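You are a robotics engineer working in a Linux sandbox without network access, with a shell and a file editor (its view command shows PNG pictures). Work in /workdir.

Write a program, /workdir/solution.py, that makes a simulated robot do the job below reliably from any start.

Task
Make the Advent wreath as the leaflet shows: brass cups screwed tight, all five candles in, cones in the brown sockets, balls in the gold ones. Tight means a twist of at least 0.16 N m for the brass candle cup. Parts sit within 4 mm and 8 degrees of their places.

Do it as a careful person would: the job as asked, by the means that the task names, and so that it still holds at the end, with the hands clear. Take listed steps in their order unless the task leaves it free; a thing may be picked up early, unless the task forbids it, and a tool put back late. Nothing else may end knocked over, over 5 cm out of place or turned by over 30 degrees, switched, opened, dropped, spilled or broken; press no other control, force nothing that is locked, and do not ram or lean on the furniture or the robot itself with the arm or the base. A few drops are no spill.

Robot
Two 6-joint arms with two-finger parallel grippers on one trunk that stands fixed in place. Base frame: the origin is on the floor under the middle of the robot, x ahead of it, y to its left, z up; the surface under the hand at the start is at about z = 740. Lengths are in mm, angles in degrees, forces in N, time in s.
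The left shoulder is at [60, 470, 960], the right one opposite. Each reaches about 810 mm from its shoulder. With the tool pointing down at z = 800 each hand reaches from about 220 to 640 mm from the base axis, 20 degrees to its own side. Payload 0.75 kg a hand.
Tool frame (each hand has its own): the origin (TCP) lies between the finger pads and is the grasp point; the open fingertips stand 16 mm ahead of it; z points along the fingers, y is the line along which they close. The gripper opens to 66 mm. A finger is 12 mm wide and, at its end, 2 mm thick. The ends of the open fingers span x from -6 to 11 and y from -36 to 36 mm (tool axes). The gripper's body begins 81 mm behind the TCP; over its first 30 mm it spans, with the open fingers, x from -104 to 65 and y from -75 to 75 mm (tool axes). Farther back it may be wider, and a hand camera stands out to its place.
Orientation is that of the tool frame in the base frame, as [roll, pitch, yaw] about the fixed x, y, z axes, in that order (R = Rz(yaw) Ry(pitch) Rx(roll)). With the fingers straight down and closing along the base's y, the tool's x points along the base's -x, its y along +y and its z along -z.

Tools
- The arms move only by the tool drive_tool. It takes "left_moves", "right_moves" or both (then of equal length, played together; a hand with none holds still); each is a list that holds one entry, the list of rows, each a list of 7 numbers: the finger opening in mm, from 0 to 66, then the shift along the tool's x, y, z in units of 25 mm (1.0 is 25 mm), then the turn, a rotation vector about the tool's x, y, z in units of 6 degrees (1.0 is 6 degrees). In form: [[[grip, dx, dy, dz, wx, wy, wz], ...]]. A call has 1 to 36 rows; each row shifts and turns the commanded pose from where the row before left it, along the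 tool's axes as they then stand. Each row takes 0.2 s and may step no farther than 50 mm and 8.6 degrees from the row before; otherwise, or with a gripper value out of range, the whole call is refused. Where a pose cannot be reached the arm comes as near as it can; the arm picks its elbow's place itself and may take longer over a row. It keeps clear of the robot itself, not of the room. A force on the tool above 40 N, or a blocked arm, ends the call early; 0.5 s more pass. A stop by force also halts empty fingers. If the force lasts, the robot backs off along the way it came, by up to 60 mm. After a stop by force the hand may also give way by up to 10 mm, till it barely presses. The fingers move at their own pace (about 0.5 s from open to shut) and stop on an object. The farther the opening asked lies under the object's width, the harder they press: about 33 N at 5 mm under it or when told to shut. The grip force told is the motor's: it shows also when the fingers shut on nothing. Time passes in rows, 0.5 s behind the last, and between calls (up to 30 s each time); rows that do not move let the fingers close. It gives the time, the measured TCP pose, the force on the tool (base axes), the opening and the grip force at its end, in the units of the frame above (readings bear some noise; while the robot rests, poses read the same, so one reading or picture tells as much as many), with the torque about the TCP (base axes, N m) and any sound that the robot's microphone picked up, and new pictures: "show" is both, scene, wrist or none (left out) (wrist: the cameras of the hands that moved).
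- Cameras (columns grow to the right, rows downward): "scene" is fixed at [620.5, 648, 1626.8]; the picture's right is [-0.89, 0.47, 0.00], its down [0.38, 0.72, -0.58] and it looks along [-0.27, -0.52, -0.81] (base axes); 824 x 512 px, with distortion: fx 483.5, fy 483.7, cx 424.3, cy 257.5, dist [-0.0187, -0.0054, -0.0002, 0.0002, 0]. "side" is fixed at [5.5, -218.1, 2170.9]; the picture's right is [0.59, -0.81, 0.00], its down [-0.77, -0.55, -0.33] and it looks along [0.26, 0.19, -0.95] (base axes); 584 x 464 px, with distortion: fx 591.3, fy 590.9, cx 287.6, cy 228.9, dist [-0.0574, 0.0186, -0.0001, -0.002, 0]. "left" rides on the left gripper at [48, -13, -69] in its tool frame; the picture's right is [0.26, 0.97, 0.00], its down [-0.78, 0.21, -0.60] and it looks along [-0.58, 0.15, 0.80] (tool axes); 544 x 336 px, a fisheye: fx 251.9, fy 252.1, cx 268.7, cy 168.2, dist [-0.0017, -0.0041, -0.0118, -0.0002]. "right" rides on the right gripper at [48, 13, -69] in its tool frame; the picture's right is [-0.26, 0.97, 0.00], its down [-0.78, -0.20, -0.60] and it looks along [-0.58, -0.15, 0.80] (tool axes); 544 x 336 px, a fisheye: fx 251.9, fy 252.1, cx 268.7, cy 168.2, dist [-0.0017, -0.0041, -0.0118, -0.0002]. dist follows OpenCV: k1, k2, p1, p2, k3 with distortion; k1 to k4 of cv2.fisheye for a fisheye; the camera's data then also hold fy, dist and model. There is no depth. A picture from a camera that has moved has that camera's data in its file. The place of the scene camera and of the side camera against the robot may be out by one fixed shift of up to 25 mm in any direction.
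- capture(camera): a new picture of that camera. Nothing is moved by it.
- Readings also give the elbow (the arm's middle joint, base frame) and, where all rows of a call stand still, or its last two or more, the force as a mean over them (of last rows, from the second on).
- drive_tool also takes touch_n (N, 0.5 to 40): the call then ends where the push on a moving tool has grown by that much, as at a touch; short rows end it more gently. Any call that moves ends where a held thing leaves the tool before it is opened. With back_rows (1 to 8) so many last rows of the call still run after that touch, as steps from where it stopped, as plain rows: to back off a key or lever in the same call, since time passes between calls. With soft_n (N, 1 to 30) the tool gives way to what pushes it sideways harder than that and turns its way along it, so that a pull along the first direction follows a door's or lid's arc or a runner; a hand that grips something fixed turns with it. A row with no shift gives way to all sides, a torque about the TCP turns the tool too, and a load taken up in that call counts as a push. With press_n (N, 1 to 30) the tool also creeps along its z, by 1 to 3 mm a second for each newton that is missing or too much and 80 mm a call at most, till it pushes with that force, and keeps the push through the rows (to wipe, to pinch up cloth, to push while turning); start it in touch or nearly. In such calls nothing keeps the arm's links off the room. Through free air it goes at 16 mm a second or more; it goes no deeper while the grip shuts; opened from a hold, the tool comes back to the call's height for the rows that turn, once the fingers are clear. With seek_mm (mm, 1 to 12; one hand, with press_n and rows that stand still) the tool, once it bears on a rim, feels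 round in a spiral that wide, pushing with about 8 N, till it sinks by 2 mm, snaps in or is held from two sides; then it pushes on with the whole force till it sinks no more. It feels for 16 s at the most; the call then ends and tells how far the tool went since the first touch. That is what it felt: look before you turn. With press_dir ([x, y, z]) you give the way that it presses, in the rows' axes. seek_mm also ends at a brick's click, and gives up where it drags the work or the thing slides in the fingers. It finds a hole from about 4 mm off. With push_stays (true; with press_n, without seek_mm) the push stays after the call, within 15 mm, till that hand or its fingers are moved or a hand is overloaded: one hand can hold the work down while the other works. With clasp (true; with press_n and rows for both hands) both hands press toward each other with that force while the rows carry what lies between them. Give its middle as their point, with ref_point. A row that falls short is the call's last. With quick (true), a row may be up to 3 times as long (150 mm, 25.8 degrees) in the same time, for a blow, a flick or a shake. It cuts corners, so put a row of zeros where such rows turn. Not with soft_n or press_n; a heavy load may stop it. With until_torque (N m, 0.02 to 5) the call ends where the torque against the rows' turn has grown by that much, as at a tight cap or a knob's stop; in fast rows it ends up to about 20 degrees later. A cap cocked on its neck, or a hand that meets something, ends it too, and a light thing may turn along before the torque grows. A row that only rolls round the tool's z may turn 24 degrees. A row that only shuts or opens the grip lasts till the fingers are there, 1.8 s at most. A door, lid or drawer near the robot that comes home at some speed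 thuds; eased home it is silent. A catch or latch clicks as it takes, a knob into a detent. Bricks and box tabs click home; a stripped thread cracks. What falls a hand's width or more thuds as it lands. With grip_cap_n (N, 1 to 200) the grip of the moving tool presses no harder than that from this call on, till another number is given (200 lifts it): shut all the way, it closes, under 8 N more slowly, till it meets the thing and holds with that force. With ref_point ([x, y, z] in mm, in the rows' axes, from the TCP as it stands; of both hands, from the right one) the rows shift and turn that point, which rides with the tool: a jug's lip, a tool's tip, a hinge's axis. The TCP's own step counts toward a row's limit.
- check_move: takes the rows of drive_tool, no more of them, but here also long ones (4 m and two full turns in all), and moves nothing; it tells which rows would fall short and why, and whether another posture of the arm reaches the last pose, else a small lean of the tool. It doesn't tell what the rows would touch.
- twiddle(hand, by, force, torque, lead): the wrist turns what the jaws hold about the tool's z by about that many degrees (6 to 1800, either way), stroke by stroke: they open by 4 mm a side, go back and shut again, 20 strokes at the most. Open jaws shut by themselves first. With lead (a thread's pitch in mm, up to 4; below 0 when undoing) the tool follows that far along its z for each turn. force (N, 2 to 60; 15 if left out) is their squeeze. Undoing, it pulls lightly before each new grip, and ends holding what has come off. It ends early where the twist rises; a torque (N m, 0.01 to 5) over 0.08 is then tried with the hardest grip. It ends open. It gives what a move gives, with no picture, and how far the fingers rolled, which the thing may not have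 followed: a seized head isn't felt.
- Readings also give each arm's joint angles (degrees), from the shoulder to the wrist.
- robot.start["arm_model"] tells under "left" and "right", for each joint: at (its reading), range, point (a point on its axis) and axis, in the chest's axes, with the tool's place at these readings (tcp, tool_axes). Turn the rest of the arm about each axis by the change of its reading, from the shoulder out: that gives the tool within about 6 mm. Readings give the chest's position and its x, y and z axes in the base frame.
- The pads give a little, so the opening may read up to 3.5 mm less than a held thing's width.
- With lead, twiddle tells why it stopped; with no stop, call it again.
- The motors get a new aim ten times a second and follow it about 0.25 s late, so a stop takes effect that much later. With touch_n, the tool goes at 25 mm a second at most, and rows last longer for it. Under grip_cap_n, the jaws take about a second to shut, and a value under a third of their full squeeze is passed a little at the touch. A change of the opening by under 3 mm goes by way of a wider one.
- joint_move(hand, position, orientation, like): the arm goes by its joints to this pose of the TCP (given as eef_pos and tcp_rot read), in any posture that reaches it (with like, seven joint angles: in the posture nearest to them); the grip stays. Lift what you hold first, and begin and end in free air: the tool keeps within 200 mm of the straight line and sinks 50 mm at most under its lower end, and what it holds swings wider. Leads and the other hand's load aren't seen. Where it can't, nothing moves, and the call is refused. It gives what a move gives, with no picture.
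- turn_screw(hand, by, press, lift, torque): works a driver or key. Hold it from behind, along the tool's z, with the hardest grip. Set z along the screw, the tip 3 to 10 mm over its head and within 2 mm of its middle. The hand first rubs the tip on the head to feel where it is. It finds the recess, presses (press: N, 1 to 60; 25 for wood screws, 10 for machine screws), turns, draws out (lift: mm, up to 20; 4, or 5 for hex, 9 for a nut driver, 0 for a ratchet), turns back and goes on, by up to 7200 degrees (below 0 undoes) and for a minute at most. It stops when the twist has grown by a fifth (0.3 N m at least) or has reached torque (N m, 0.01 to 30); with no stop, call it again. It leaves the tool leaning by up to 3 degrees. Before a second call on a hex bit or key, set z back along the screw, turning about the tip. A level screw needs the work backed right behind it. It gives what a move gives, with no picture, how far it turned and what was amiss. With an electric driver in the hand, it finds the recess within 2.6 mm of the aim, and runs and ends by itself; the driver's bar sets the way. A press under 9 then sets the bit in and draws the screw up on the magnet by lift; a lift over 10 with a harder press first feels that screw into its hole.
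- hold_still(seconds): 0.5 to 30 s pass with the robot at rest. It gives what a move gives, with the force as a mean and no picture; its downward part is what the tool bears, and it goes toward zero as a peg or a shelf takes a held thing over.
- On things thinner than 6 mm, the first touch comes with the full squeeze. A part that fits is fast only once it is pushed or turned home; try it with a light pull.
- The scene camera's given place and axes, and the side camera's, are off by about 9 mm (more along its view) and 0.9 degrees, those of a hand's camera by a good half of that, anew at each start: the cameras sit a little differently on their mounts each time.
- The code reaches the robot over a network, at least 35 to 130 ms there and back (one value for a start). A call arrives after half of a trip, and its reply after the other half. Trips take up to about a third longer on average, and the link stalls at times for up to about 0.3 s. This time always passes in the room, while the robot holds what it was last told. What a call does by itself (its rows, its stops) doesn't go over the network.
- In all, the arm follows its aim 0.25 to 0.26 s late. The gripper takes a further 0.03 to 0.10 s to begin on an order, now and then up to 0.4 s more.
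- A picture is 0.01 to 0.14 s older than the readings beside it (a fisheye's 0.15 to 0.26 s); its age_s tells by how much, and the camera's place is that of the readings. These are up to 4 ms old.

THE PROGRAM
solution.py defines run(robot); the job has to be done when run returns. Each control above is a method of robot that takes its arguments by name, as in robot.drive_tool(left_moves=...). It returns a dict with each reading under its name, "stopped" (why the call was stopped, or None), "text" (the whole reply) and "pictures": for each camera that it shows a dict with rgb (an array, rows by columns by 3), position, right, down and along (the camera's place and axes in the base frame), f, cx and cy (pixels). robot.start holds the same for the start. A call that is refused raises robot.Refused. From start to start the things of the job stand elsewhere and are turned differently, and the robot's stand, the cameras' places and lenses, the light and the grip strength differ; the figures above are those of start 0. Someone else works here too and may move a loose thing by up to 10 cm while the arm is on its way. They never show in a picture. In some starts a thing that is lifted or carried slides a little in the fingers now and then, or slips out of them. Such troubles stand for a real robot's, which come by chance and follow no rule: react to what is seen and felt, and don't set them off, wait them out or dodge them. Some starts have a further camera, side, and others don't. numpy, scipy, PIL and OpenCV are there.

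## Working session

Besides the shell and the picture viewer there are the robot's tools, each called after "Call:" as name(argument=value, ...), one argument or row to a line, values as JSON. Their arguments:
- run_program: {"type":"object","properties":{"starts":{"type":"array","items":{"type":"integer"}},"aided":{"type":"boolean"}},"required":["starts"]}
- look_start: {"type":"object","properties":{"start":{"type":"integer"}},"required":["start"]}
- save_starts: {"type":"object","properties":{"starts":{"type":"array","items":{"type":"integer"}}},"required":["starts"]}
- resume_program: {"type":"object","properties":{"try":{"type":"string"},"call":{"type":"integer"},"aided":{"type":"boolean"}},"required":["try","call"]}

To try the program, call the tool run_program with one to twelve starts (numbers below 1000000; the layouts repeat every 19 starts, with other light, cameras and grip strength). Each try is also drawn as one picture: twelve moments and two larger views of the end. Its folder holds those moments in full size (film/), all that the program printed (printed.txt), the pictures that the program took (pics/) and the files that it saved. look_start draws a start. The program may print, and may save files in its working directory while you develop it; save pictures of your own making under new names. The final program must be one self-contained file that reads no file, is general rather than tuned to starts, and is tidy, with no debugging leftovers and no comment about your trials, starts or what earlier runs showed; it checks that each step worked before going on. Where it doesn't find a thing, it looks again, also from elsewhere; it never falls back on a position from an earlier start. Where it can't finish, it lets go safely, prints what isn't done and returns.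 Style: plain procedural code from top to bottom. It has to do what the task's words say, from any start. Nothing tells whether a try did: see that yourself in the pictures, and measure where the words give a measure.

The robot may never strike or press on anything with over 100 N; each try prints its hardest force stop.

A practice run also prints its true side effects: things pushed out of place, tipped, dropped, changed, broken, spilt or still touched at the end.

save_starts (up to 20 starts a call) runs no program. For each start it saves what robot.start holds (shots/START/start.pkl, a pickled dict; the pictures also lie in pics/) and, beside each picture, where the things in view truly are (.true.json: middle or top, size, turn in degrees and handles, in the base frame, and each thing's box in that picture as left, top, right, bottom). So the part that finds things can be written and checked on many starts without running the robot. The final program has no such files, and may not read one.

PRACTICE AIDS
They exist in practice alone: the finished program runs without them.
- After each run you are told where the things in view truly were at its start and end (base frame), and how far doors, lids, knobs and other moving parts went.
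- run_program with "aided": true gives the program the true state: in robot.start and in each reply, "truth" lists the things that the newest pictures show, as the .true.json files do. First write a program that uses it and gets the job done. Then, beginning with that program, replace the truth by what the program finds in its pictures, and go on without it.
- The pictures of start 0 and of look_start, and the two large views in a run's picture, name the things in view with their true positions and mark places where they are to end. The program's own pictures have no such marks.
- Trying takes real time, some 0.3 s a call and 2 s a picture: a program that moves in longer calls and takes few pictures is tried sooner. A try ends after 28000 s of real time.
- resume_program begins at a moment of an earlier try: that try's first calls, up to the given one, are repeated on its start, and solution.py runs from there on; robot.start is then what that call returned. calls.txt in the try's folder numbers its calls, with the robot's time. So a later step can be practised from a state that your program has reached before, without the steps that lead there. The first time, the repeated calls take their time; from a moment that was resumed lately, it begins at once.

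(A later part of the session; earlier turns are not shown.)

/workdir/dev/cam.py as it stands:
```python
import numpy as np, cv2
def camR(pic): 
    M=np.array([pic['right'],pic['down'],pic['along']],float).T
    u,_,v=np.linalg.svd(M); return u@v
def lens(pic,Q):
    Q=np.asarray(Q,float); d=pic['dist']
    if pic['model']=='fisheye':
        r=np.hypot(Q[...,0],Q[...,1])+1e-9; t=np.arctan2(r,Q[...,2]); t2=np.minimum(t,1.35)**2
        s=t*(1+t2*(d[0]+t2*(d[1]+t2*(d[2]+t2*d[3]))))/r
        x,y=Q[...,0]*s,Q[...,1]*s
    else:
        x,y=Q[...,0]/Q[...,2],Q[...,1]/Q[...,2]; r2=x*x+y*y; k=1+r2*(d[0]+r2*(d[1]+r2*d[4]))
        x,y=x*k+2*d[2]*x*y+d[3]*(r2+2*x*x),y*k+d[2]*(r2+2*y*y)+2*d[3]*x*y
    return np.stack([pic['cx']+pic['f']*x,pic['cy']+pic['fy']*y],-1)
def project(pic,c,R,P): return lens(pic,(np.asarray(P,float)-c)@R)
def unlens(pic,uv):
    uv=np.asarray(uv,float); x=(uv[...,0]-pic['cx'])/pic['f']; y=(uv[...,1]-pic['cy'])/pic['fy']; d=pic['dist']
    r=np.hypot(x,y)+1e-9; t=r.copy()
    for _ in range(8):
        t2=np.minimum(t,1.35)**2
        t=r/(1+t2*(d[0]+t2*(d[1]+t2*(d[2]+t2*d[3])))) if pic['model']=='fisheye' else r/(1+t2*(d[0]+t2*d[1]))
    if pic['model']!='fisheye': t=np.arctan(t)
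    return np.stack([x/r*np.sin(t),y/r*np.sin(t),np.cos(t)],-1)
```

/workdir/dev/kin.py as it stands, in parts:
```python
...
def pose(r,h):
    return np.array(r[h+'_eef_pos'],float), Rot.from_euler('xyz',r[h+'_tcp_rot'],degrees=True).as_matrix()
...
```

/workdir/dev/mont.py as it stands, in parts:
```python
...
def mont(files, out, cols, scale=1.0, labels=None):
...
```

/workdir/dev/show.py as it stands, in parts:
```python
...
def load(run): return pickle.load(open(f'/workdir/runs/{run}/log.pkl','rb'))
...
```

View /workdir/v/m1.png

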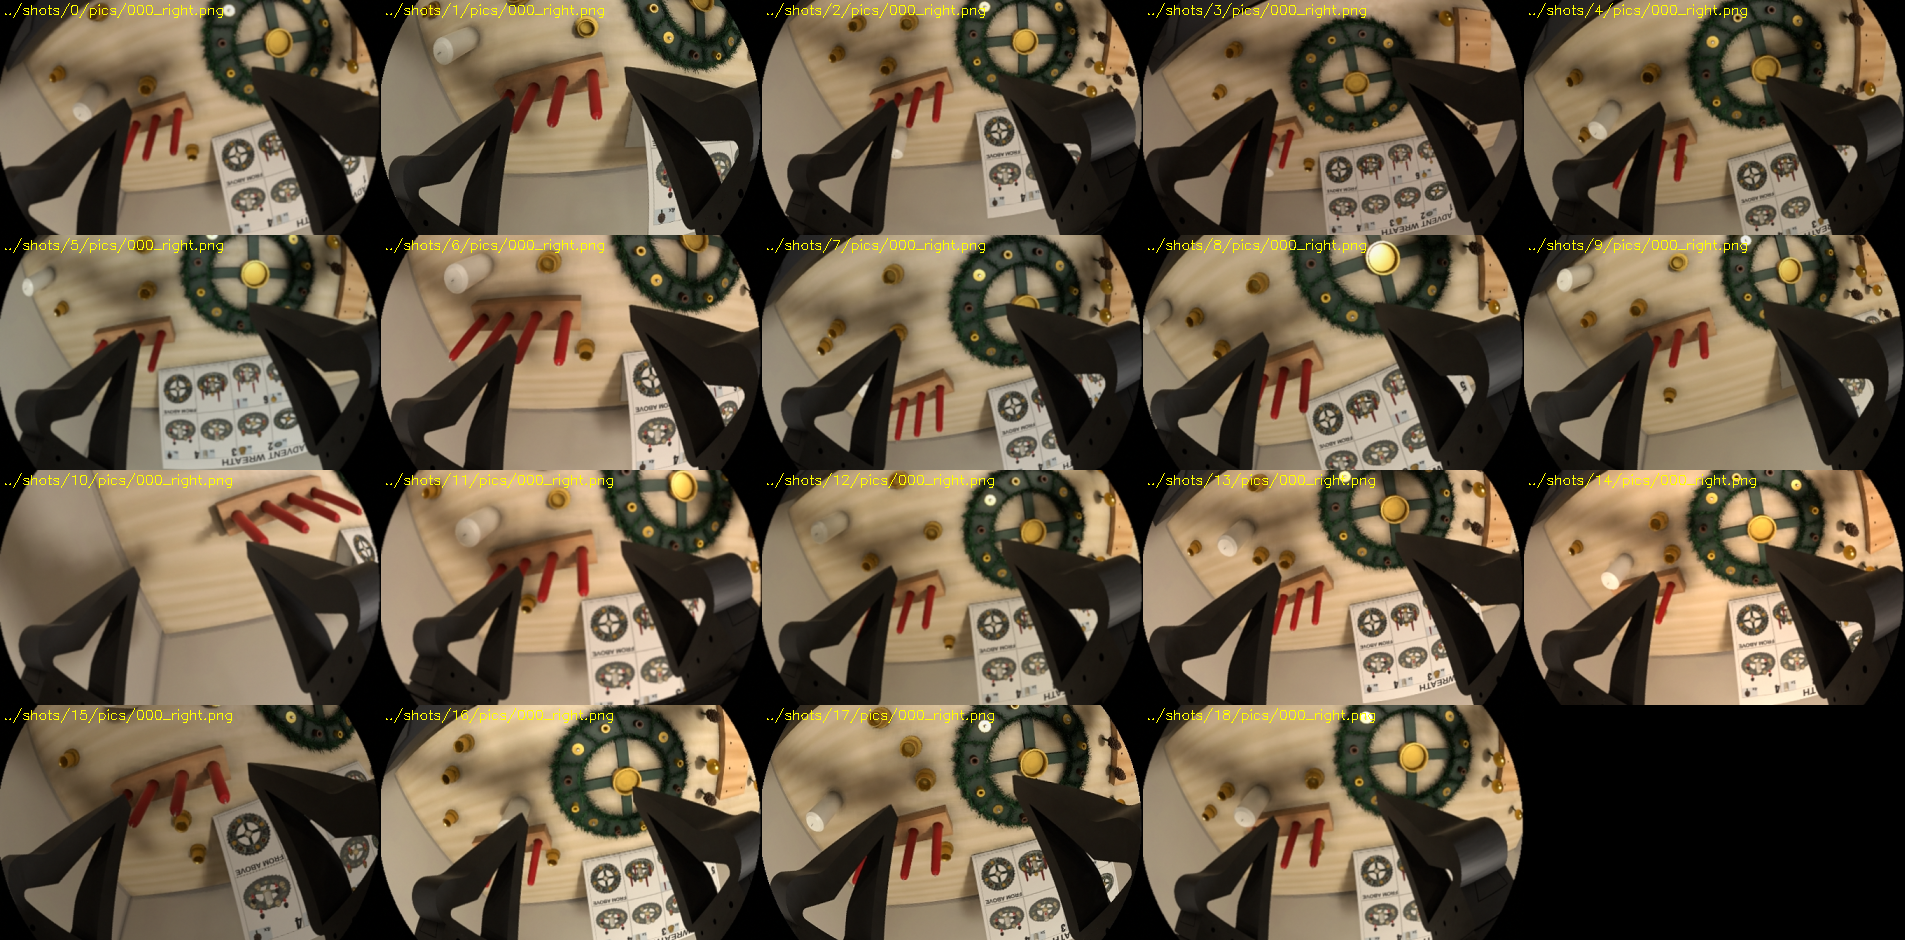

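View /workdir/v/m2.png

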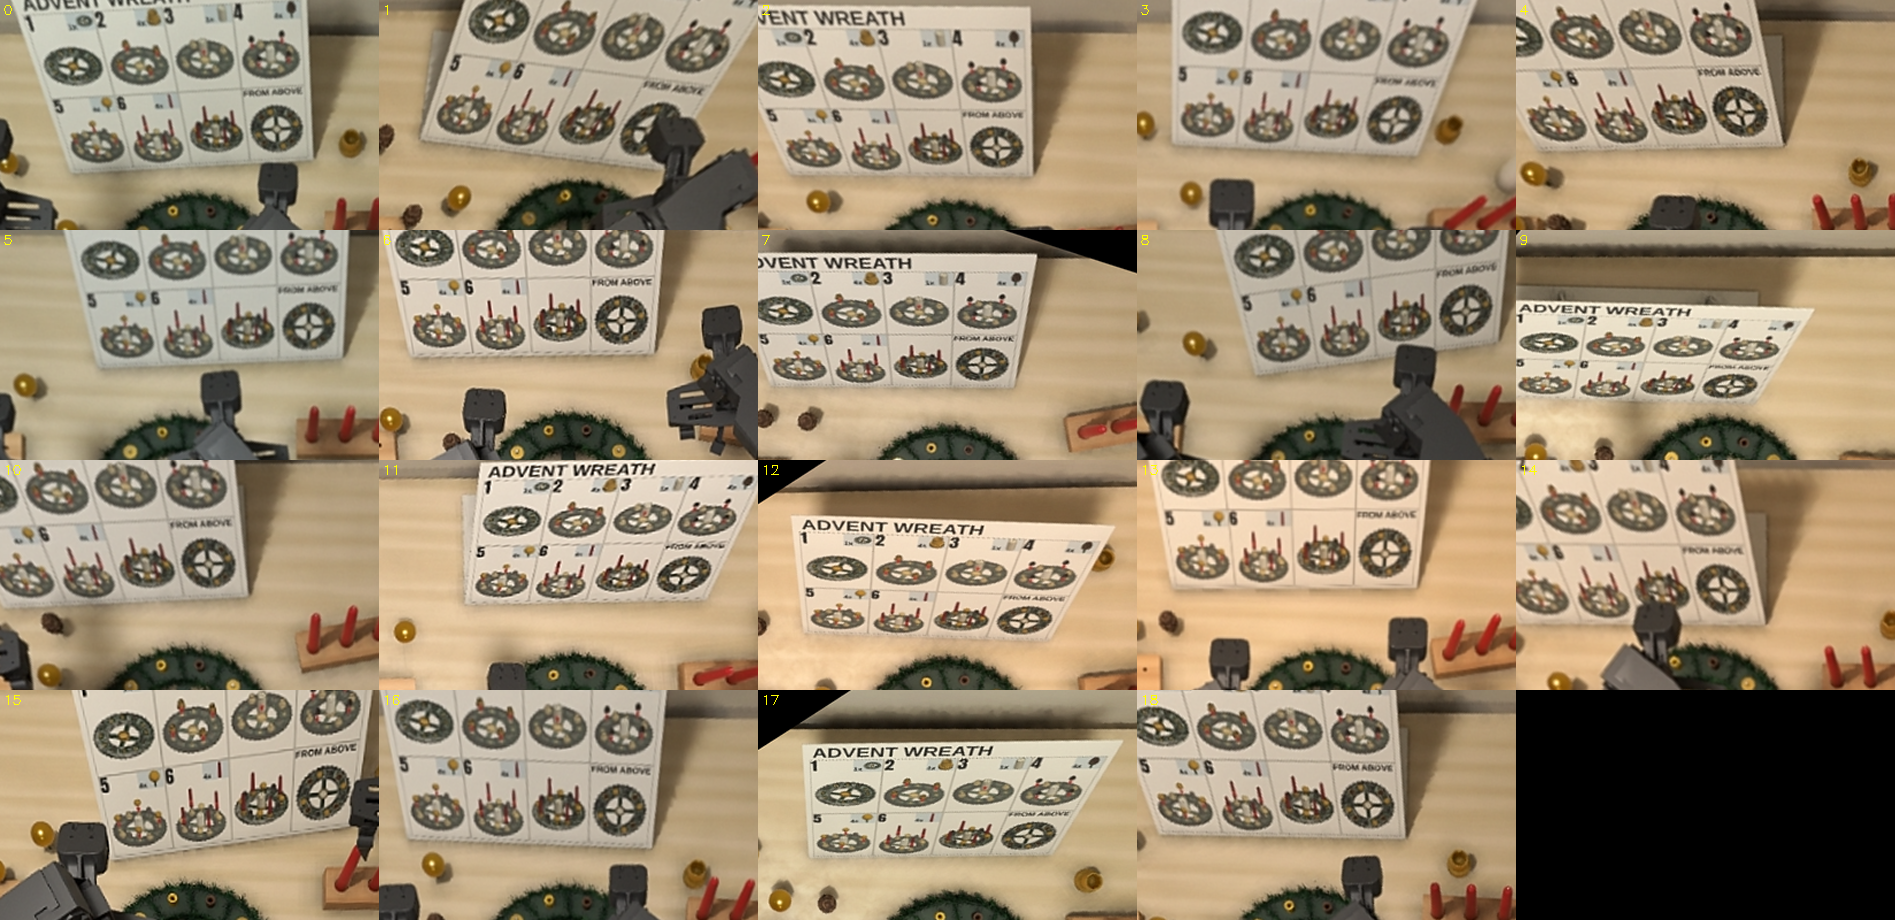

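```bash
cd /workdir/dev; cat > fit0.py <<'E'
from cam import *; from kin import *
def unit(v): return v/(np.linalg.norm(v,axis=-1,keepdims=True)+1e-12)
def outline(profile,c,step):
    """silhouette samples of a solid of revolution seen from c: points, tangents, outward normals, param id"""
    pr=np.array(profile,float); rho=np.hypot(c[0],c[1])+1e-6; az=np.arctan2(c[1],c[0]); h=c[2]
    d=np.diff(pr,axis=0); ln=np.hypot(d[:,0],d[:,1]); nr,nz=d[:,1]/ln,-d[:,0]/ln
    P,T,N=[],[],[]
    for i in range(len(d)):
        if abs(nr[i])>1e-6:
            n=max(1,int(round(ln[i]/step))); s=(np.arange(n)+.5)/n
            r,z=pr[i,0]+s*d[i,0],pr[i,1]+s*d[i,1]
            cs=(r-nz[i]/nr[i]*(h-z))/rho; ok=abs(cs)<1
            for sg in(1,-1):
                a=az+sg*np.arccos(cs[ok]); e=np.stack([np.cos(a),np.sin(a),0*a],-1)
                P.append(e*r[ok,None]+np.outer(z[ok],[0,0,1])); T.append(e*d[i,0]+[0,0,d[i,1]]); N.append(e*nr[i]+[0,0,nz[i]])
        if i and d[i-1,0]*d[i,1]-d[i-1,1]*d[i,0]>0:
            r,z=pr[i]; n=max(8,int(2*np.pi*r/step)); a=(np.arange(n)+.5)*2*np.pi/n
            f=lambda k:nr[k]*(rho*np.cos(a)-r)+nz[k]*(h-z)
            a=a[f(i-1)*f(i)<0]+az; e=np.stack([np.cos(a),np.sin(a),0*a],-1)
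            P.append(e*r+[0,0,z]); T.append(np.stack([-e[:,1],e[:,0],0*a],-1)); N.append(e*(nr[i]+nr[i-1])+[0,0,nz[i]+nz[i-1]])
    P,T,N=np.concatenate(P),np.concatenate(T),np.concatenate(N)
    M=unit(np.cross(P-c,T)); M*=np.sign((M*N).sum(1))[:,None]
    return P,M
def circle(r,z,c,step):
    n=max(8,int(2*np.pi*r/step)); a=np.arange(n)*2*np.pi/n; e=np.stack([np.cos(a),np.sin(a),0*a],-1)
    P=e*r+[0,0,z]; M=unit(np.cross(P-c,np.stack([-e[:,1],e[:,0],0*a],-1))); M*=np.sign((M*e).sum(1))[:,None]
    return P,M
def cyl(r,z0,z1): return [(0,z0),(r,z0),(r,z1),(0,z1)]
G0=dict(R=122.,rw=12.,zw=22.,rs=7.,zs0=20.,zs=38.,rh=3.8,zh=36.5,rd=31.5,zd0=6.,zd=20.,ws=11.,zsp=6.)
def ring_edges(c,G,f=252):
    out=[]
    for k in range(12):
        a=np.radians(30*k-15); o=np.array([G['R']*np.cos(a),G['R']*np.sin(a),0]); cl=c-o
        step=np.linalg.norm(cl-[0,0,30])/f*3
        if k%3==2: out.append((*circle(G['rw'],G['zw'],cl,step),o,'gold',k))
        else:
            out.append((*outline(cyl(G['rs'],G['zs0'],G['zs']),cl,step),o,'brown' if k%3==0 else 'gold',k))
    step=np.linalg.norm(c)/f*5
    out.append((*outline(cyl(G['rd'],G['zd0'],G['zd']),c,step),np.zeros(3),'dish',12))
    for k in range(4):
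        e=rz(k*np.pi/2)
        for sg in(1,-1):
            s=np.arange(38,76,step); n=e[:,1]*sg
            z=G['zsp'] if c@n<G['ws'] else 0.
            P=np.outer(s,e[:,0])+n*G['ws']+[0,0,z]; M=unit(np.cross(P-c,e[:,0])); M*=np.sign(M@n+1e-9*0 + M[:,2]*(1 if z else -1))[:,None]
            out.append((P,M,np.zeros(3),'spoke',13))
    return (np.concatenate([o[0]+o[2] for o in out]),np.concatenate([o[1] for o in out]),
            np.concatenate([[o[3]]*len(o[0]) for o in out]),np.concatenate([[o[4]]*len(o[0]) for o in out]))
def white(rgb):
    x=rgb[::3,::3].reshape(-1,3).astype(float)+1
    a,b=np.log(x[:,0]/x[:,1]),np.log(x[:,1]/x[:,2])
    m=(x[:,1]>70)&(a>0)&(a<.4)&(b>.13)&(b<.55)
    return np.median(x[m],0)
def classes(rgb,w):
    x=cv2.GaussianBlur(rgb.astype(np.float32),(0,0),.7)/np.float32(w)+.05
    a,b,v=np.log(x[...,0]/x[...,1]),np.log(x[...,1]/x[...,2]),x.mean(2)
    up=lambda t,lo,hi:np.clip((t-lo)/(hi-lo),0,1)
    gold=up(b,.1,.45)*up(a,-.2,-.05)*up(-a,-.7,-.45)
    green=up(-a,.12,.3)
    return dict(gold=np.maximum(gold,up(v,.5,.9)*up(a,-.3,-.15)),dish=gold,brown=up(a,-.12,.18),spoke=green*up(-v,-.9,-.6))
def find_edges(img,score,uv,n,S):
    t=np.arange(-S-3,S+3.01,.5,dtype=np.float32)
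    mx=(uv[:,0,None]+n[:,0,None]*t).astype(np.float32); my=(uv[:,1,None]+n[:,1,None]*t).astype(np.float32)
    s=cv2.remap(score,mx,my,cv2.INTER_LINEAR,borderMode=cv2.BORDER_REPLICATE); col=cv2.remap(img,mx,my,cv2.INTER_LINEAR,borderMode=cv2.BORDER_REPLICATE)
    cs=np.concatenate([np.zeros((len(s),1)),np.cumsum(s,1)],1); K=len(t); i=np.arange(6,K-6)
    resp=((cs[:,i]-cs[:,i-5])-(cs[:,i+6]-cs[:,i+1]))/5
    j=np.argmax(resp*(1-.3*(t[i]/S)**2),1); row=np.arange(len(s)); st=resp[row,j]; j=j+6
    win=col[row[:,None],j[:,None]+np.arange(-6,7)]
    d=win[:,:3].mean(1)-win[:,-3:].mean(1)
    g=np.maximum(0,-(np.diff(win,axis=1)*d[:,None]).sum(2))**2+1e-6
    off=(g*(np.arange(12)-5.5)*.5).sum(1)/g.sum(1)
    return t[j]+off,st
def finger_mask(pic):
    v=cv2.GaussianBlur(pic['rgb'].astype(np.float32),(0,0),1.5)
    return v
def fit_ring(pic,c,R,G,mask,w,Ss=(14,10,6,4,3),prior=(10,3),draw=None):
    """c,R camera in ring frame"""
    img=pic['rgb'].astype(np.float32); cl=classes(pic['rgb'],w); c0,R0=c.copy(),R.copy(); H,W=img.shape[:2]
    for S in Ss:
        P,M,kind,ident=ring_edges(c,G)
        uv=project(pic,c,R,P); n=unit(project(pic,c,R,P+M*.1)-uv)
        # image normal: perpendicular to projected tangent
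        tg=unit(project(pic,c,R,P+.1*unit(np.cross(M,P-c)))-uv); n=unit(n-tg*(n*tg).sum(1)[:,None])
        ok=(uv[:,0]>3)&(uv[:,0]<W-4)&(uv[:,1]>3)&(uv[:,1]<H-4)
        ok[ok]=mask[uv[ok,1].astype(int),uv[ok,0].astype(int)]
        P,M,kind,ident,uv,n=[x[ok] for x in(P,M,kind,ident,uv,n)]
        off=np.zeros(len(P)); st=off.copy()
        for k in set(kind):
            m=kind==k; off[m],st[m]=find_edges(img,cl[k],uv[m],n[m],S)
        tgt=uv+n*off[:,None]; w0=np.clip((st-.15)/.3,0,1)
        for it in range(4):
            f=lambda c,R:((project(pic,c,R,P)-tgt)*n).sum(1)
            r=f(c,R); J=np.stack([(f(c+.01*e,R)-r)/.01 for e in np.eye(3)]+[(f(c,Rot.from_rotvec(1e-4*e).as_matrix()@R)-r)/1e-4 for e in np.eye(3)],1)
            sg=max(.6,S/(3+it)); wt=w0/(1+(r/sg)**2)**2/sg**2/4
            x0=np.r_[c-c0,Rot.from_matrix(R@R0.T).as_rotvec()]; L=np.diag([1/prior[0]**2]*3+[1/np.radians(prior[1])**2]*3)
            A=J.T@(J*wt[:,None])+L; dx=-np.linalg.solve(A,J.T@(wt*r)+L@x0)
            c=c+dx[:3]; R=Rot.from_rotvec(dx[3:]).as_matrix()@R
    r=f(c,R); good=(abs(r)<1.2)&(w0>.3)
    return dict(c=c,R=R,good=good,r=r,P=P,M=M,tgt=tgt,n=n,kind=kind,ident=ident,w=w0,cov=np.linalg.inv(A),uv=project(pic,c,R,P))
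def overlay(pic,F,s=2):
    im=cv2.resize(pic['rgb'][:,:,::-1],None,fx=s,fy=s,interpolation=cv2.INTER_CUBIC)
    im=(255*(im/255.)**.7).astype(np.uint8)
    for p,g in zip(F['uv'],F['good']): cv2.circle(im,tuple(int(v) for v in np.round((p+.5)*s-.5)),1,(255,255,0) if g else (0,0,255),-1)
    return im
E
cat > t1.py <<'E'
from fit0 import *; from show import load; from mont import mont
import sys,pickle
res={}
for run in ['004_start0','004_start1','004_start3']:
  L=load(run); ring=[t for t in L[0][2]['truth'] if 'ring' in t['name']][0]
  o=np.array(ring['centre'][:2]+[740]); Y=rz(np.radians((ring['yaw']+45)%90-45))
  for h in('right','left'):
    I=[i for i,l in enumerate(L) if l[0]=='ring' and l[1]==h]
    pics=[L[i][2]['pictures'][h] for i in I]
    mx=np.sort([p['rgb'].max(2) for p in pics],0)[-2]
    mask=cv2.erode((mx>85).astype(np.uint8),np.ones((9,9)))>0
    mask&=np.hypot(*np.meshgrid(np.arange(544)-272,np.arange(336)-168))<262
    w=white(pics[0]['rgb']); dc=np.array([0,0,-8.]); dR=np.eye(3); ims=[]
    for n,(i,p) in enumerate(zip(I,pics)):
        best=None
        for yaw in([-6,-3,0,3,6] if n==0 else [0]):
          for ti in ([(0,0),(2,0),(-2,0),(0,2),(0,-2)]):
            R=Rot.from_rotvec([*ti,yaw],degrees=True).as_matrix()@camR(p)@dR
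            F=fit_ring(p,Y.T@(p['position']+dc-o),Y.T@R,G0,mask,w)
            if best is None or F['good'].sum()>best['good'].sum(): best=F
            if n and F['good'].mean()>.6: break
        F=best; c=Y@F['c']+o; R=Y@F['R']
        if F['good'].mean()>.45: dc=c-p['position']; dR=camR(p).T@R
        F['cw'],F['Rw']=c,R; res[run,h,i]=F
        ims.append(overlay(p,F))
    print(run,h,w,[round(res[run,h,i]['good'].mean(),2) for i in I])
    if run.endswith('0') and h=='right': mont([ims[k] for k in(1,9,10,12,14,17)],'../v/m1.png',2,.9)
pickle.dump(res,open('ringfits.pkl','wb'))
E
time python3 t1.py | sed 's/np.float64//g'
```

```text
004_start0 right [170. 148. 115.] [(0.8), (0.81), (0.8), (0.73), (0.76), (0.85), (0.8), (0.7), (0.64), (0.6), (0.5), (0.66), (0.64), (0.59), (0.64), (0.65), (0.61), (0.52), (0.55), (0.61), (0.62), (0.62), (0.66), (0.83)]
004_start0 left [166. 141. 109.] [(0.9), (0.85), (0.77), (0.79), (0.79), (0.79), (0.83), (0.69), (0.61), (0.68), (0.53), (0.69), (0.64), (0.62), (0.68), (0.63), (0.61), (0.57), (0.62), (0.61), (0.65), (0.75), (0.73), (0.87)]
004_start1 right [179. 158. 122.] [(0.77), (0.81), (0.76), (0.72), (0.68), (0.78), (0.8), (0.68), (0.62), (0.67), (0.49), (0.63), (0.61), (0.68), (0.67), (0.64), (0.59), (0.59), (0.61), (0.58), (0.58), (0.7), (0.62), (0.79)]
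004_start1 left [181. 158. 120.] [(0.88), (0.8), (0.76), (0.75), (0.78), (0.81), (0.8), (0.72), (0.62), (0.67), (0.56), (0.69), (0.61), (0.65), (0.7), (0.55), (0.62), (0.56), (0.6), (0.62), (0.68), (0.69), (0.67), (0.83)]
004_start3 right [158. 130.  98.] [(0.79), (0.79), (0.81), (0.73), (0.75), (0.84), (0.87), (0.76), (0.66), (0.58), (0.49), (0.65), (0.6), (0.65), (0.62), (0.73), (0.59), (0.58), (0.57), (0.58), (0.66), (0.61), (0.65), (0.75)]
004_start3 left [180. 165. 133.] [(0.88), (0.89), (0.78), (0.87), (0.9), (0.89), (0.64), (0.61), (0.6), (0.74), (0.66), (0.63), (0.68), (0.57), (0.6), (0.59), (0.64), (0.66), (0.7), (0.89)]
real	1m14.605s
user	1m5.547s
sys	0m2.263s
```

View /workdir/v/m1.png

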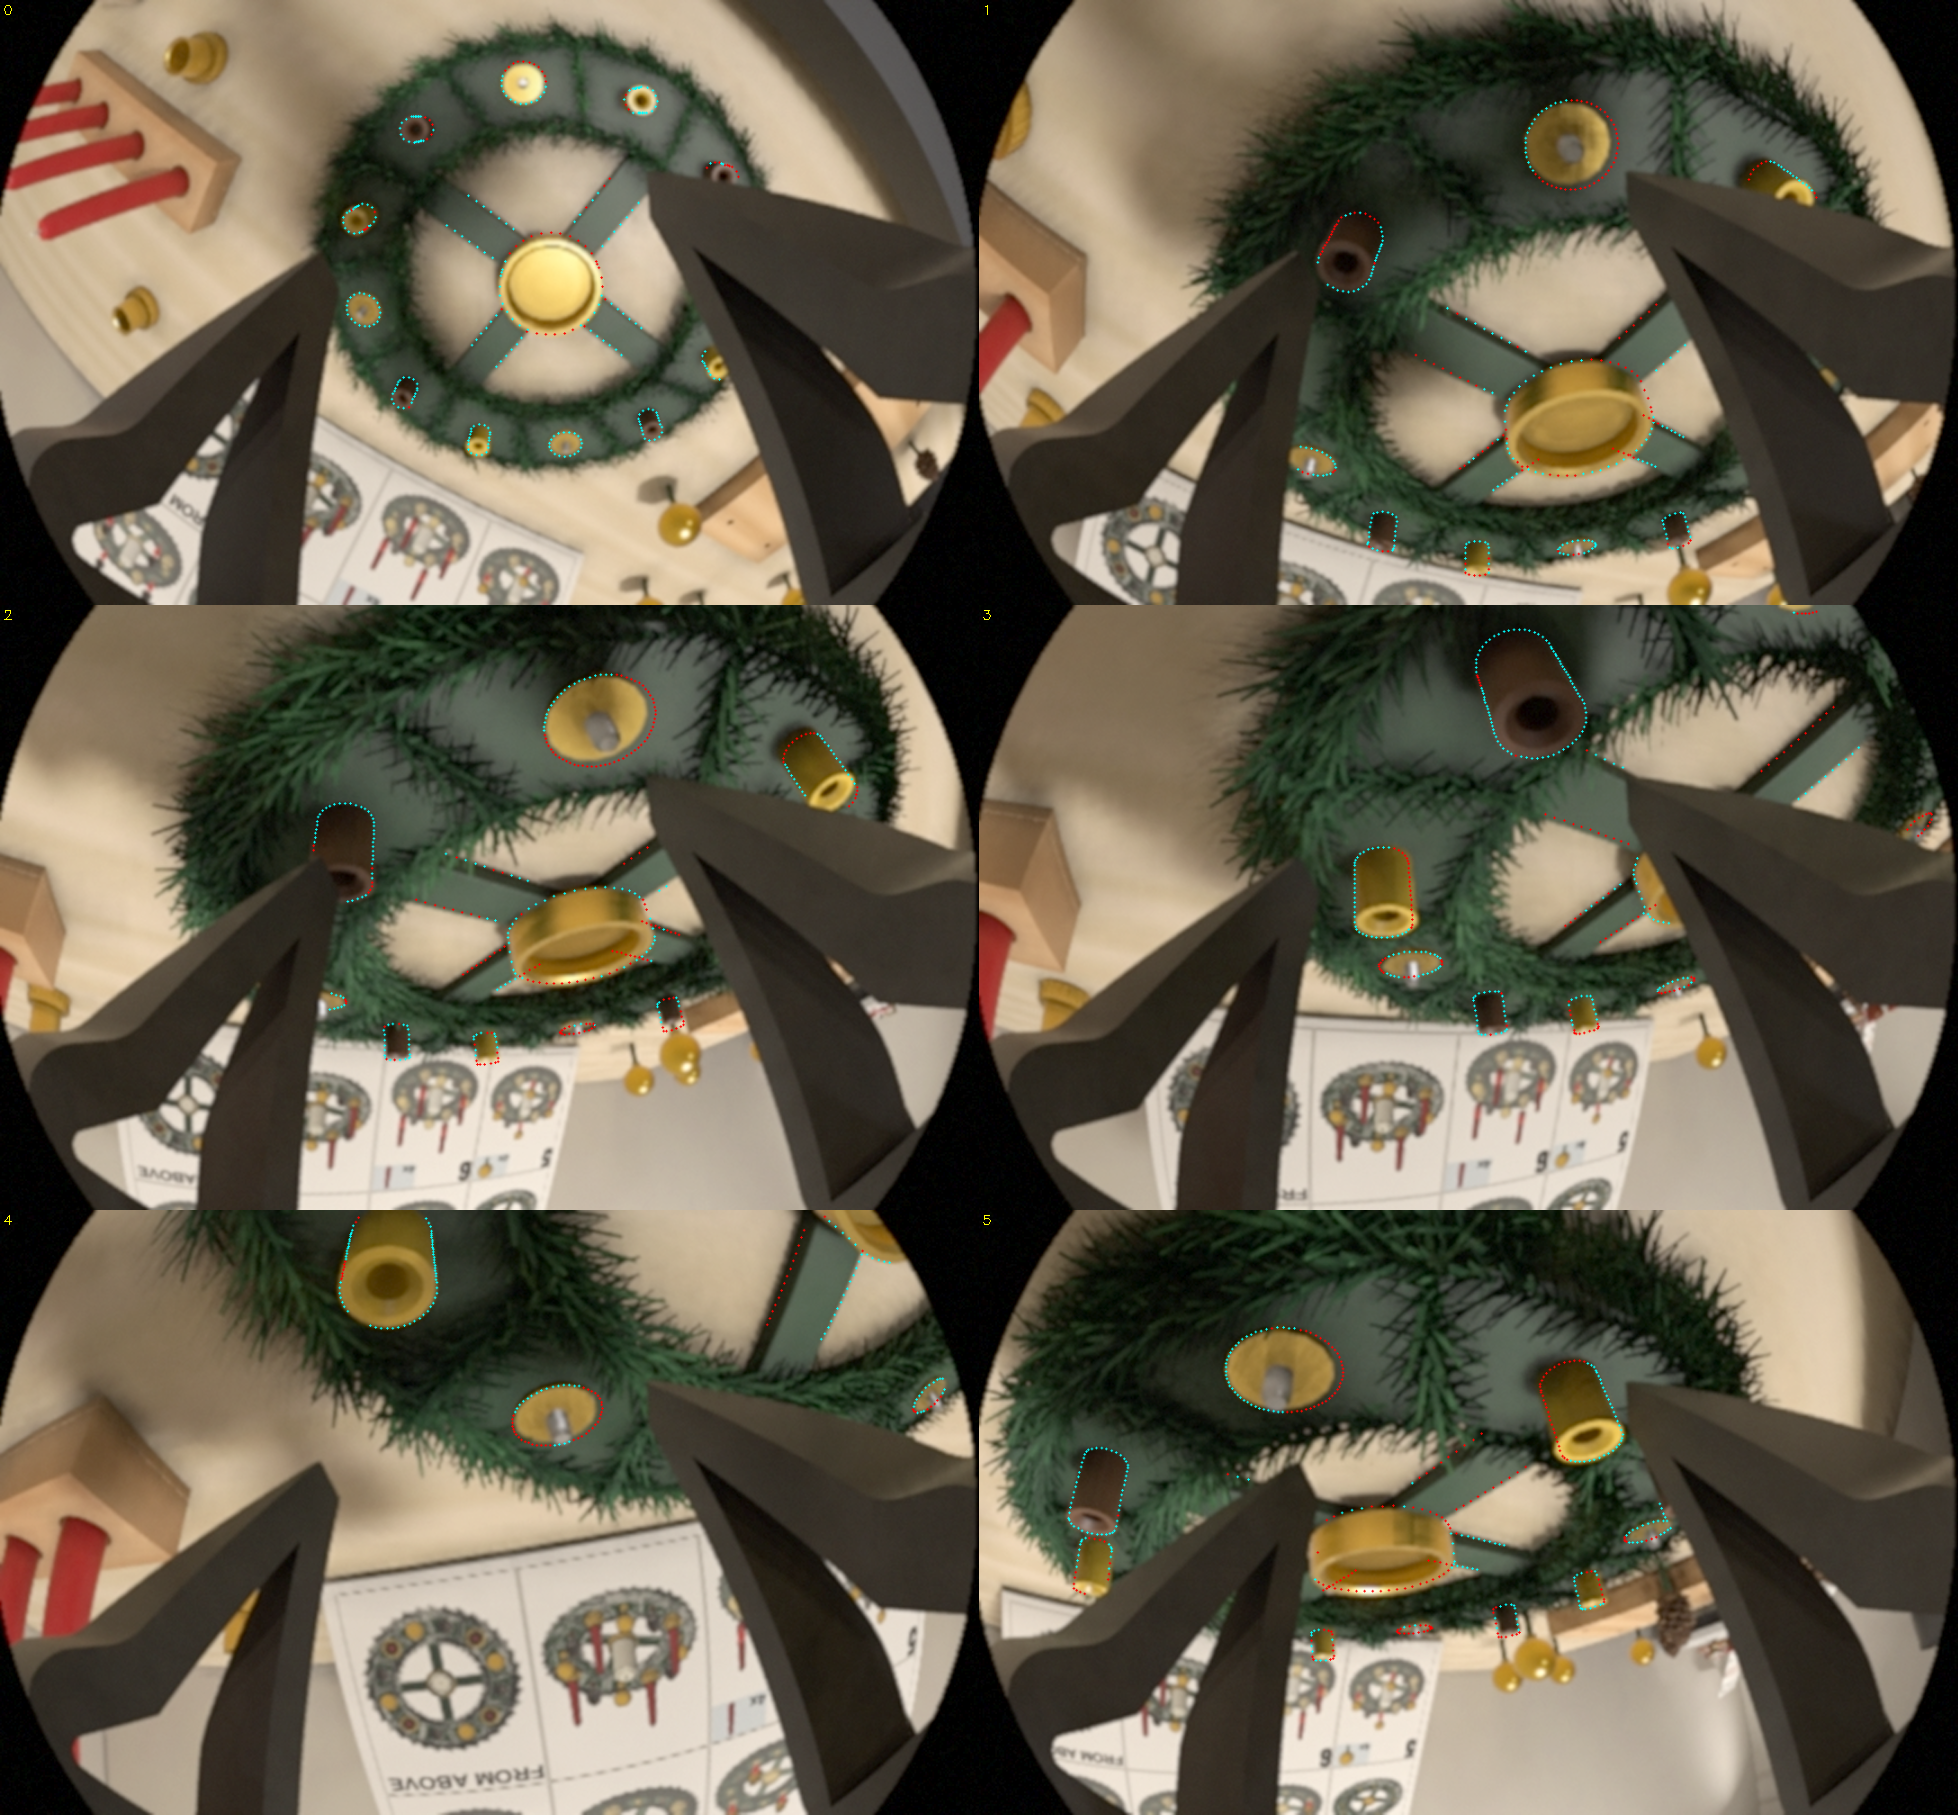

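```bash
cd /workdir/dev; cat > t2.py <<'E'
from fit0 import *; from show import load; from mont import mont
import sys,pickle
from scipy.spatial import cKDTree
res=pickle.load(open('ringfits.pkl','rb'))
Ls={r:load(r) for r in['004_start0','004_start1','004_start3']}
meta={}
for run,L in Ls.items():
  for h in('right','left'):
    pics=[l[2]['pictures'][h] for l in L if l[0]=='ring' and l[1]==h]
    mx=np.sort([p['rgb'].max(2) for p in pics],0)[-2]
    mask=cv2.erode((mx>85).astype(np.uint8),np.ones((9,9)))>0
    mask&=np.hypot(*np.meshgrid(np.arange(544)-272,np.arange(336)-168))<262
    meta[run,h]=mask,white(pics[0]['rgb'])
G=dict(G0); G.update(rw=11,ws=12,zsp=8,zd0=8,zd=22,rd=31)
keys=['rw','zw','rs','zs0','rd','zd0','zd','ws','zsp']
for it in range(4):
    A=np.zeros((len(keys),)*2); b=np.zeros(len(keys)); gd=[]
    for (run,h,i),F in res.items():
        if it<3 and i%2: continue
        p=Ls[run][i][2]['pictures'][h]
        N=fit_ring(p,F['c'],F['R'],G,*meta[run,h],Ss=(5,3)); F.update(N); c,R=F['c'],F['R']; gd.append(F['good'].mean())
        ring=[t for t in Ls[run][0][2]['truth'] if 'ring' in t['name']][0]
        o=np.array(ring['centre'][:2]+[740]); Y=rz(np.radians((ring['yaw']+45)%90-45)); F['cw'],F['Rw']=Y@c+o,Y@R
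        f=lambda c,R:((project(p,c,R,F['P'])-F['tgt'])*F['n']).sum(1)
        r=f(c,R); J=[(f(c+.01*e,R)-r)/.01 for e in np.eye(3)]+[(f(c,Rot.from_rotvec(1e-4*e).as_matrix()@R)-r)/1e-4 for e in np.eye(3)]
        def rg(G):
            P,M,k,idn=ring_edges(c,G,2000); j=cKDTree(np.c_[P,idn*100]).query(np.c_[F['P'],F['ident']*100])[1]
            return ((project(p,c,R,P[j])-F['tgt'])*F['n']).sum(1)
        r1=rg(G); K=np.stack([np.clip((rg({**G,k:G[k]+.3})-r1)/.3,-8,8) for k in keys],1); J=np.stack(J,1)
        w=F['w']/(1+(r/1.)**2)**2; sw=np.sqrt(w)[:,None]; Q,_=np.linalg.qr(J*sw); K=K*sw; K-=Q@(Q.T@K)
        A+=K.T@K; b+=K.T@(r*sw[:,0])
    d=-np.linalg.solve(A,b)*1.3
    if it<3:
        for k,v in zip(keys,d): G[k]+=v
    print(np.mean(gd),{k:round(float(G[k]),2) for k in keys},d.round(2))
pickle.dump(res,open('ringfits2.pkl','wb'))
E
time python3 t2.py
```

```text
0.8321455271905298 {'rw': 11.03, 'zw': 21.58, 'rs': 7.3, 'zs0': 19.62, 'rd': 30.86, 'zd0': 7.49, 'zd': 22.32, 'ws': 11.82, 'zsp': 6.77} [ 0.03 -0.42  0.3  -0.38 -0.14 -0.51  0.32 -0.18 -1.23]
0.8778130465654556 {'rw': 11.04, 'zw': 21.55, 'rs': 7.39, 'zs0': 19.67, 'rd': 30.83, 'zd0': 7.42, 'zd': 22.4, 'ws': 11.8, 'zsp': 6.89} [ 0.   -0.03  0.08  0.05 -0.03 -0.06  0.08 -0.03  0.13]
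0.8779941280741138 {'rw': 11.04, 'zw': 21.56, 'rs': 7.4, 'zs0': 19.7, 'rd': 30.82, 'zd0': 7.43, 'zd': 22.42, 'ws': 11.8, 'zsp': 6.9} [-0.    0.01  0.02  0.03 -0.01  0.    0.03 -0.    0.01]
0.8700243076334235 {'rw': 11.04, 'zw': 21.56, 'rs': 7.4, 'zs0': 19.7, 'rd': 30.82, 'zd0': 7.43, 'zd': 22.42, 'ws': 11.8, 'zsp': 6.9} [-0.01  0.01  0.    0.02 -0.   -0.01  0.07 -0.07  0.11]
real	1m10.139s
user	1m9.258s
sys	0m0.376s
```

```bash
cd /workdir/dev; cat > t3.py <<'E'
from fit0 import *; from show import load
import sys,pickle
from scipy.optimize import least_squares
np.set_printoptions(suppress=True,linewidth=200,precision=2)
res=pickle.load(open('ringfits2.pkl','rb'))
for run in['004_start0','004_start1','004_start3']:
  L=load(run)
  for h in('right','left'):
    D=[]; qp=None
    for i,l in enumerate(L):
        r=l[2]; p,R=pose(r,h); q=ik(h,p,R)
        if (run,h,i) in res:
            F=res[run,h,i]; pic=r['pictures'][h]
            if F['good'].mean()>.6: D.append((q,R.T@(pic['position']-p),R.T@camR(pic),F,np.sign(q-qp),pic))
        qp=q
    tc=np.mean([d[1] for d in D],0); Rc=Rot.from_matrix([d[2] for d in D]).mean().as_matrix()
    def torques(q):
        p,R,o,ax=fk(h,q,True); ms=[(.8,o[0]+(o[2]-o[0])*.7,1),(.7,o[2]+(o[3]-o[2])*.5,2),(.8,p+R@[-10,0,-110],5)]
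        return np.array([sum(ax[j]@np.cross(c-o[j],[0,0,-9.81e-3*m]) for m,c,k in ms if k>=j) for j in range(6)])
    T=[torques(d[0]) for d in D]
    def f(x,use):
        o=[]
        for (q,_,_,F,s,pic),t in zip(D,T):
            p,R=fk(h,q+np.radians(x[:6]+use[0]*x[6:12]*t+use[1]*x[12:18]*s+use[2]*x[27:33]*np.tanh(t/.1)))
            c=p+R@(tc+x[18:21])+x[24:27]; Rk=R@Rot.from_rotvec(x[21:24],degrees=True).as_matrix()@Rc
            o+=list(c-F['cw'])+list(3*Rot.from_matrix(Rk@F['Rw'].T).as_rotvec(degrees=True))
        return np.r_[o,x[:6]/10,x[6:18]/2,x[18:21]/10,x[21:24]/1,x[24:27]/2,x[27:33]/2]
    print(run,h,len(D),tc)
    for use in[(0,0,0),(1,0,0),(1,1,0),(1,1,1)]:
        s=least_squares(f,np.zeros(33),args=(use,),loss='soft_l1'); e=s.fun[:6*len(D)].reshape(-1,6)/[1,1,1,3,3,3]; x=s.x
        print(' ',use,'rms',e.std(0), *(('\n     off',x[:6],'k',x[6:12],'bl',x[12:18],'\n     cam',x[18:24],'base',x[24:27],'gb',x[27:]) if use[2] else ()))
E
python3 t3.py
```

```text
004_start0 right 24 [ 47.17  12.58 -69.85]
  (0, 0, 0) rms [0.67 0.48 0.65 0.25 0.19 0.15]
  (1, 0, 0) rms [0.65 0.43 0.59 0.23 0.17 0.14]
  (1, 1, 0) rms [0.67 0.43 0.57 0.21 0.16 0.13]
  (1, 1, 1) rms [0.66 0.43 0.58 0.21 0.16 0.13] 
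     off [ 0.15  0.47 -0.8  -0.38  0.26  4.64] k [ 0.   -0.02  0.13 -0.28  0.78 -0.  ] bl [-0.   -0.02 -0.06 -0.01 -0.12 -0.04] 
     cam [-3.87 -1.65  9.15  0.17 -0.18  0.05] base [ 0.19 -0.93  0.16] gb [-0.    0.02 -0.03 -0.23 -0.07 -0.05]
004_start0 left 24 [ 48.08 -12.89 -69.07]
  (0, 0, 0) rms [0.42 0.53 0.4  0.17 0.16 0.09]
  (1, 0, 0) rms [0.4  0.48 0.39 0.17 0.16 0.09]
  (1, 1, 0) rms [0.4  0.42 0.4  0.16 0.14 0.08]
  (1, 1, 1) rms [0.39 0.41 0.41 0.16 0.14 0.07] 
     off [ 0.32 -0.03 -0.51 -0.46  0.97  1.94] k [-0.   -0.    0.06  0.38  0.07 -0.  ] bl [ 0.   -0.03 -0.08  0.   -0.13 -0.  ] 
     cam [-0.93 -2.5   3.07  0.22  0.4   0.04] base [ 0.26 -0.08 -0.34] gb [-0.   -0.   -0.02 -0.28  0.08 -0.02]
004_start1 right 24 [ 47.67  13.18 -69.91]
  (0, 0, 0) rms [0.45 0.55 0.43 0.2  0.22 0.12]
  (1, 0, 0) rms [0.44 0.48 0.42 0.21 0.22 0.12]
  (1, 1, 0) rms [0.42 0.48 0.44 0.18 0.19 0.1 ]
  (1, 1, 1) rms [0.43 0.49 0.44 0.18 0.19 0.09] 
     off [ 1.14  0.59 -0.73 -3.01  0.91 -1.89] k [-0.   -0.03  0.07  0.12  0.04  0.01] bl [-0.02 -0.04 -0.08 -0.06 -0.13 -0.04] 
     cam [-3.27  0.62  0.57  0.24  0.54 -0.03] base [1.54 0.72 0.07] gb [-0.    0.02 -0.03 -0.12 -0.06  0.05]
004_start1 left 24 [ 47.65 -12.77 -69.06]
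  (0, 0, 0) rms [0.4  0.48 0.4  0.16 0.14 0.12]
  (1, 0, 0) rms [0.4  0.46 0.35 0.15 0.14 0.12]
  (1, 1, 0) rms [0.33 0.38 0.38 0.14 0.13 0.1 ]
  (1, 1, 1) rms [0.33 0.39 0.39 0.14 0.13 0.09] 
     off [-0.2   0.58 -0.54  1.65  1.17 -1.94] k [-0.   -0.02  0.06  0.33  0.18  0.01] bl [-0.02 -0.03 -0.08 -0.02 -0.1  -0.05] 
     cam [ 2.44 -0.95  1.28  0.11 -0.42 -0.02] base [ 0.4  -1.18  0.48] gb [ 0.    0.02 -0.02 -0.28 -0.06  0.07]
004_start3 right 24 [ 49.67  12.9  -69.36]
  (0, 0, 0) rms [0.76 0.9  1.15 0.49 0.43 0.17]
  (1, 0, 0) rms [0.81 0.89 1.16 0.46 0.41 0.15]
  (1, 1, 0) rms [0.79 0.88 1.12 0.45 0.41 0.15]
  (1, 1, 1) rms [0.8  0.87 1.12 0.44 0.42 0.14] 
     off [ 0.97  0.06 -0.78 -1.56 -0.17  0.36] k [ 0.    0.01  0.07 -0.47  0.21 -0.  ] bl [ 0.02 -0.06 -0.07  0.   -0.1   0.01] 
     cam [-9.11 -2.88  0.85 -0.43  0.56  0.01] base [-0.05 -0.82 -0.29] gb [-0.    0.   -0.03 -0.38 -0.06 -0.02]
004_start3 left 20 [ 47.7  -12.3  -68.95]
  (0, 0, 0) rms [0.32 0.46 0.59 0.15 0.16 0.11]
  (1, 0, 0) rms [0.29 0.43 0.52 0.15 0.16 0.11]
  (1, 1, 0) rms [0.29 0.4  0.47 0.12 0.14 0.09]
  (1, 1, 1) rms [0.29 0.41 0.47 0.12 0.14 0.09] 
     off [ 0.95  0.29 -0.89 -1.78 -0.83  1.86] k [ 0.   -0.    0.08  0.49  0.32  0.  ] bl [-0.01  0.   -0.05 -0.01 -0.1  -0.07] 
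     cam [-0.63 -4.6  -0.4  -0.23  0.02  0.05] base [-9.6   0.13 -0.52] gb [ 0.    0.01 -0.04 -0.07  0.01  0.05]
```

```bash
cd /workdir/dev; python3 - <<'E'
from fit0 import *; from show import load
import pickle
np.set_printoptions(suppress=True,linewidth=200,precision=1)
res=pickle.load(open('ringfits2.pkl','rb'))
L=load('004_start3')
for i,l in enumerate(L):
    t=[t for t in l[2].get('truth',[]) if 'ring' in t['name']]
    k=('004_start3',l[1],i)
    if k in res and i%2:
        pic=l[2]['pictures'][l[1]]
        print(i,l[1],t and (t[0]['centre'],t[0]['yaw']),res[k]['cw']-pic['position'],Rot.from_matrix(res[k]['Rw']@camR(pic).T).as_rotvec(degrees=True),round(res[k]['good'].mean(),2))
print(L[0][2]['arm_model']['left']['point'][0], L[0][2]['arm_model']['right']['point'][0])
E
```

```text
3 right ([426.0, -67.0, 759.0], -91.0) [ 8.5  6.  -0.5] [-0.5 -0.9  0.8] 0.8
5 right ([426.0, -67.0, 759.0], -91.0) [8.7 8.  0.5] [-0.5 -0.7  1.2] 0.87
7 right ([426.0, -67.0, 759.0], -91.0) [ 3.7 13.1  1.1] [-0.9 -1.1  0.6] 0.9
9 right ([426.0, -67.0, 759.0], -91.0) [7.3 8.1 5.9] [-0.2 -0.3  1.9] 0.87
11 right ([426.0, -67.0, 759.0], -91.0) [ 5.6 10.   4.7] [-0.4 -0.5  1.6] 0.89
13 right ([426.0, -67.0, 759.0], -91.0) [7.  9.4 4. ] [-0.3  0.1  2.2] 0.81
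15 right ([426.0, -67.0, 759.0], -91.0) [8.4 8.6 3.4] [-0.4 -0.3  2. ] 0.84
17 right ([426.0, -67.0, 759.0], -91.0) [5.3 6.8 0. ] [-2.4 -2.5  2.3] 0.66
19 right ([426.0, -67.0, 759.0], -91.0) [ 7.8 10.6  0.7] [-0.2 -0.6  1.6] 0.88
21 right ([426.0, -67.0, 759.0], -91.0) [ 1.5 14.1  2.7] [-0.2 -0.9  1.6] 0.83
23 right ([426.0, -67.0, 759.0], -91.0) [ 2.8 10.4  6.1] [-0.3 -0.7  1.5] 0.81
25 right ([426.0, -67.0, 759.0], -91.0) [-2.4 15.   1.5] [-0.8 -1.3  1.2] 0.8
29 left ([426.0, -67.0, 759.0], -91.0) [-7.2 -0.9 -1.4] [-1.9  0.4 -1.2] 0.87
31 left ([426.0, -67.0, 759.0], -91.0) [-4.1 -2.4  1.3] [-1.6  1.  -1.1] 0.91
33 left ([426.0, -67.0, 759.0], -91.0) [-6.5 -3.9  1.4] [-1.3 -0.1 -0.1] 0.93
35 left ([426.0, -67.0, 759.0], -91.0) [-5.4 -1.3  0.5] [-1.3 -0.1 -0.3] 0.88
37 left ([426.0, -67.0, 759.0], -91.0) [-5.3 -3.7  1.4] [-0.9 -0.2  0.5] 0.84
39 left ([426.0, -67.0, 759.0], -91.0) [-4.9 -3.1  1.9] [-0.9 -0.4  0.4] 0.9
41 left ([426.0, -67.0, 759.0], -91.0) [-3.4 -3.2  1.9] [-1.   0.5 -0.2] 0.94
43 left ([426.0, -67.0, 759.0], -91.0) [-5.9 -3.9 -0.2] [-1.7  0.8 -0.2] 0.9
45 left ([426.0, -67.0, 759.0], -91.0) [-6.8 -1.4 -0.2] [-1.9  0.5 -0.1] 0.86
47 left ([426.0, -67.0, 759.0], -91.0) [-5.2 -1.2  0.9] [-1.3  0.1 -0.4] 0.83
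[60.0, 470.0, -48.0] [60.0, -470.0, -48.1]
```

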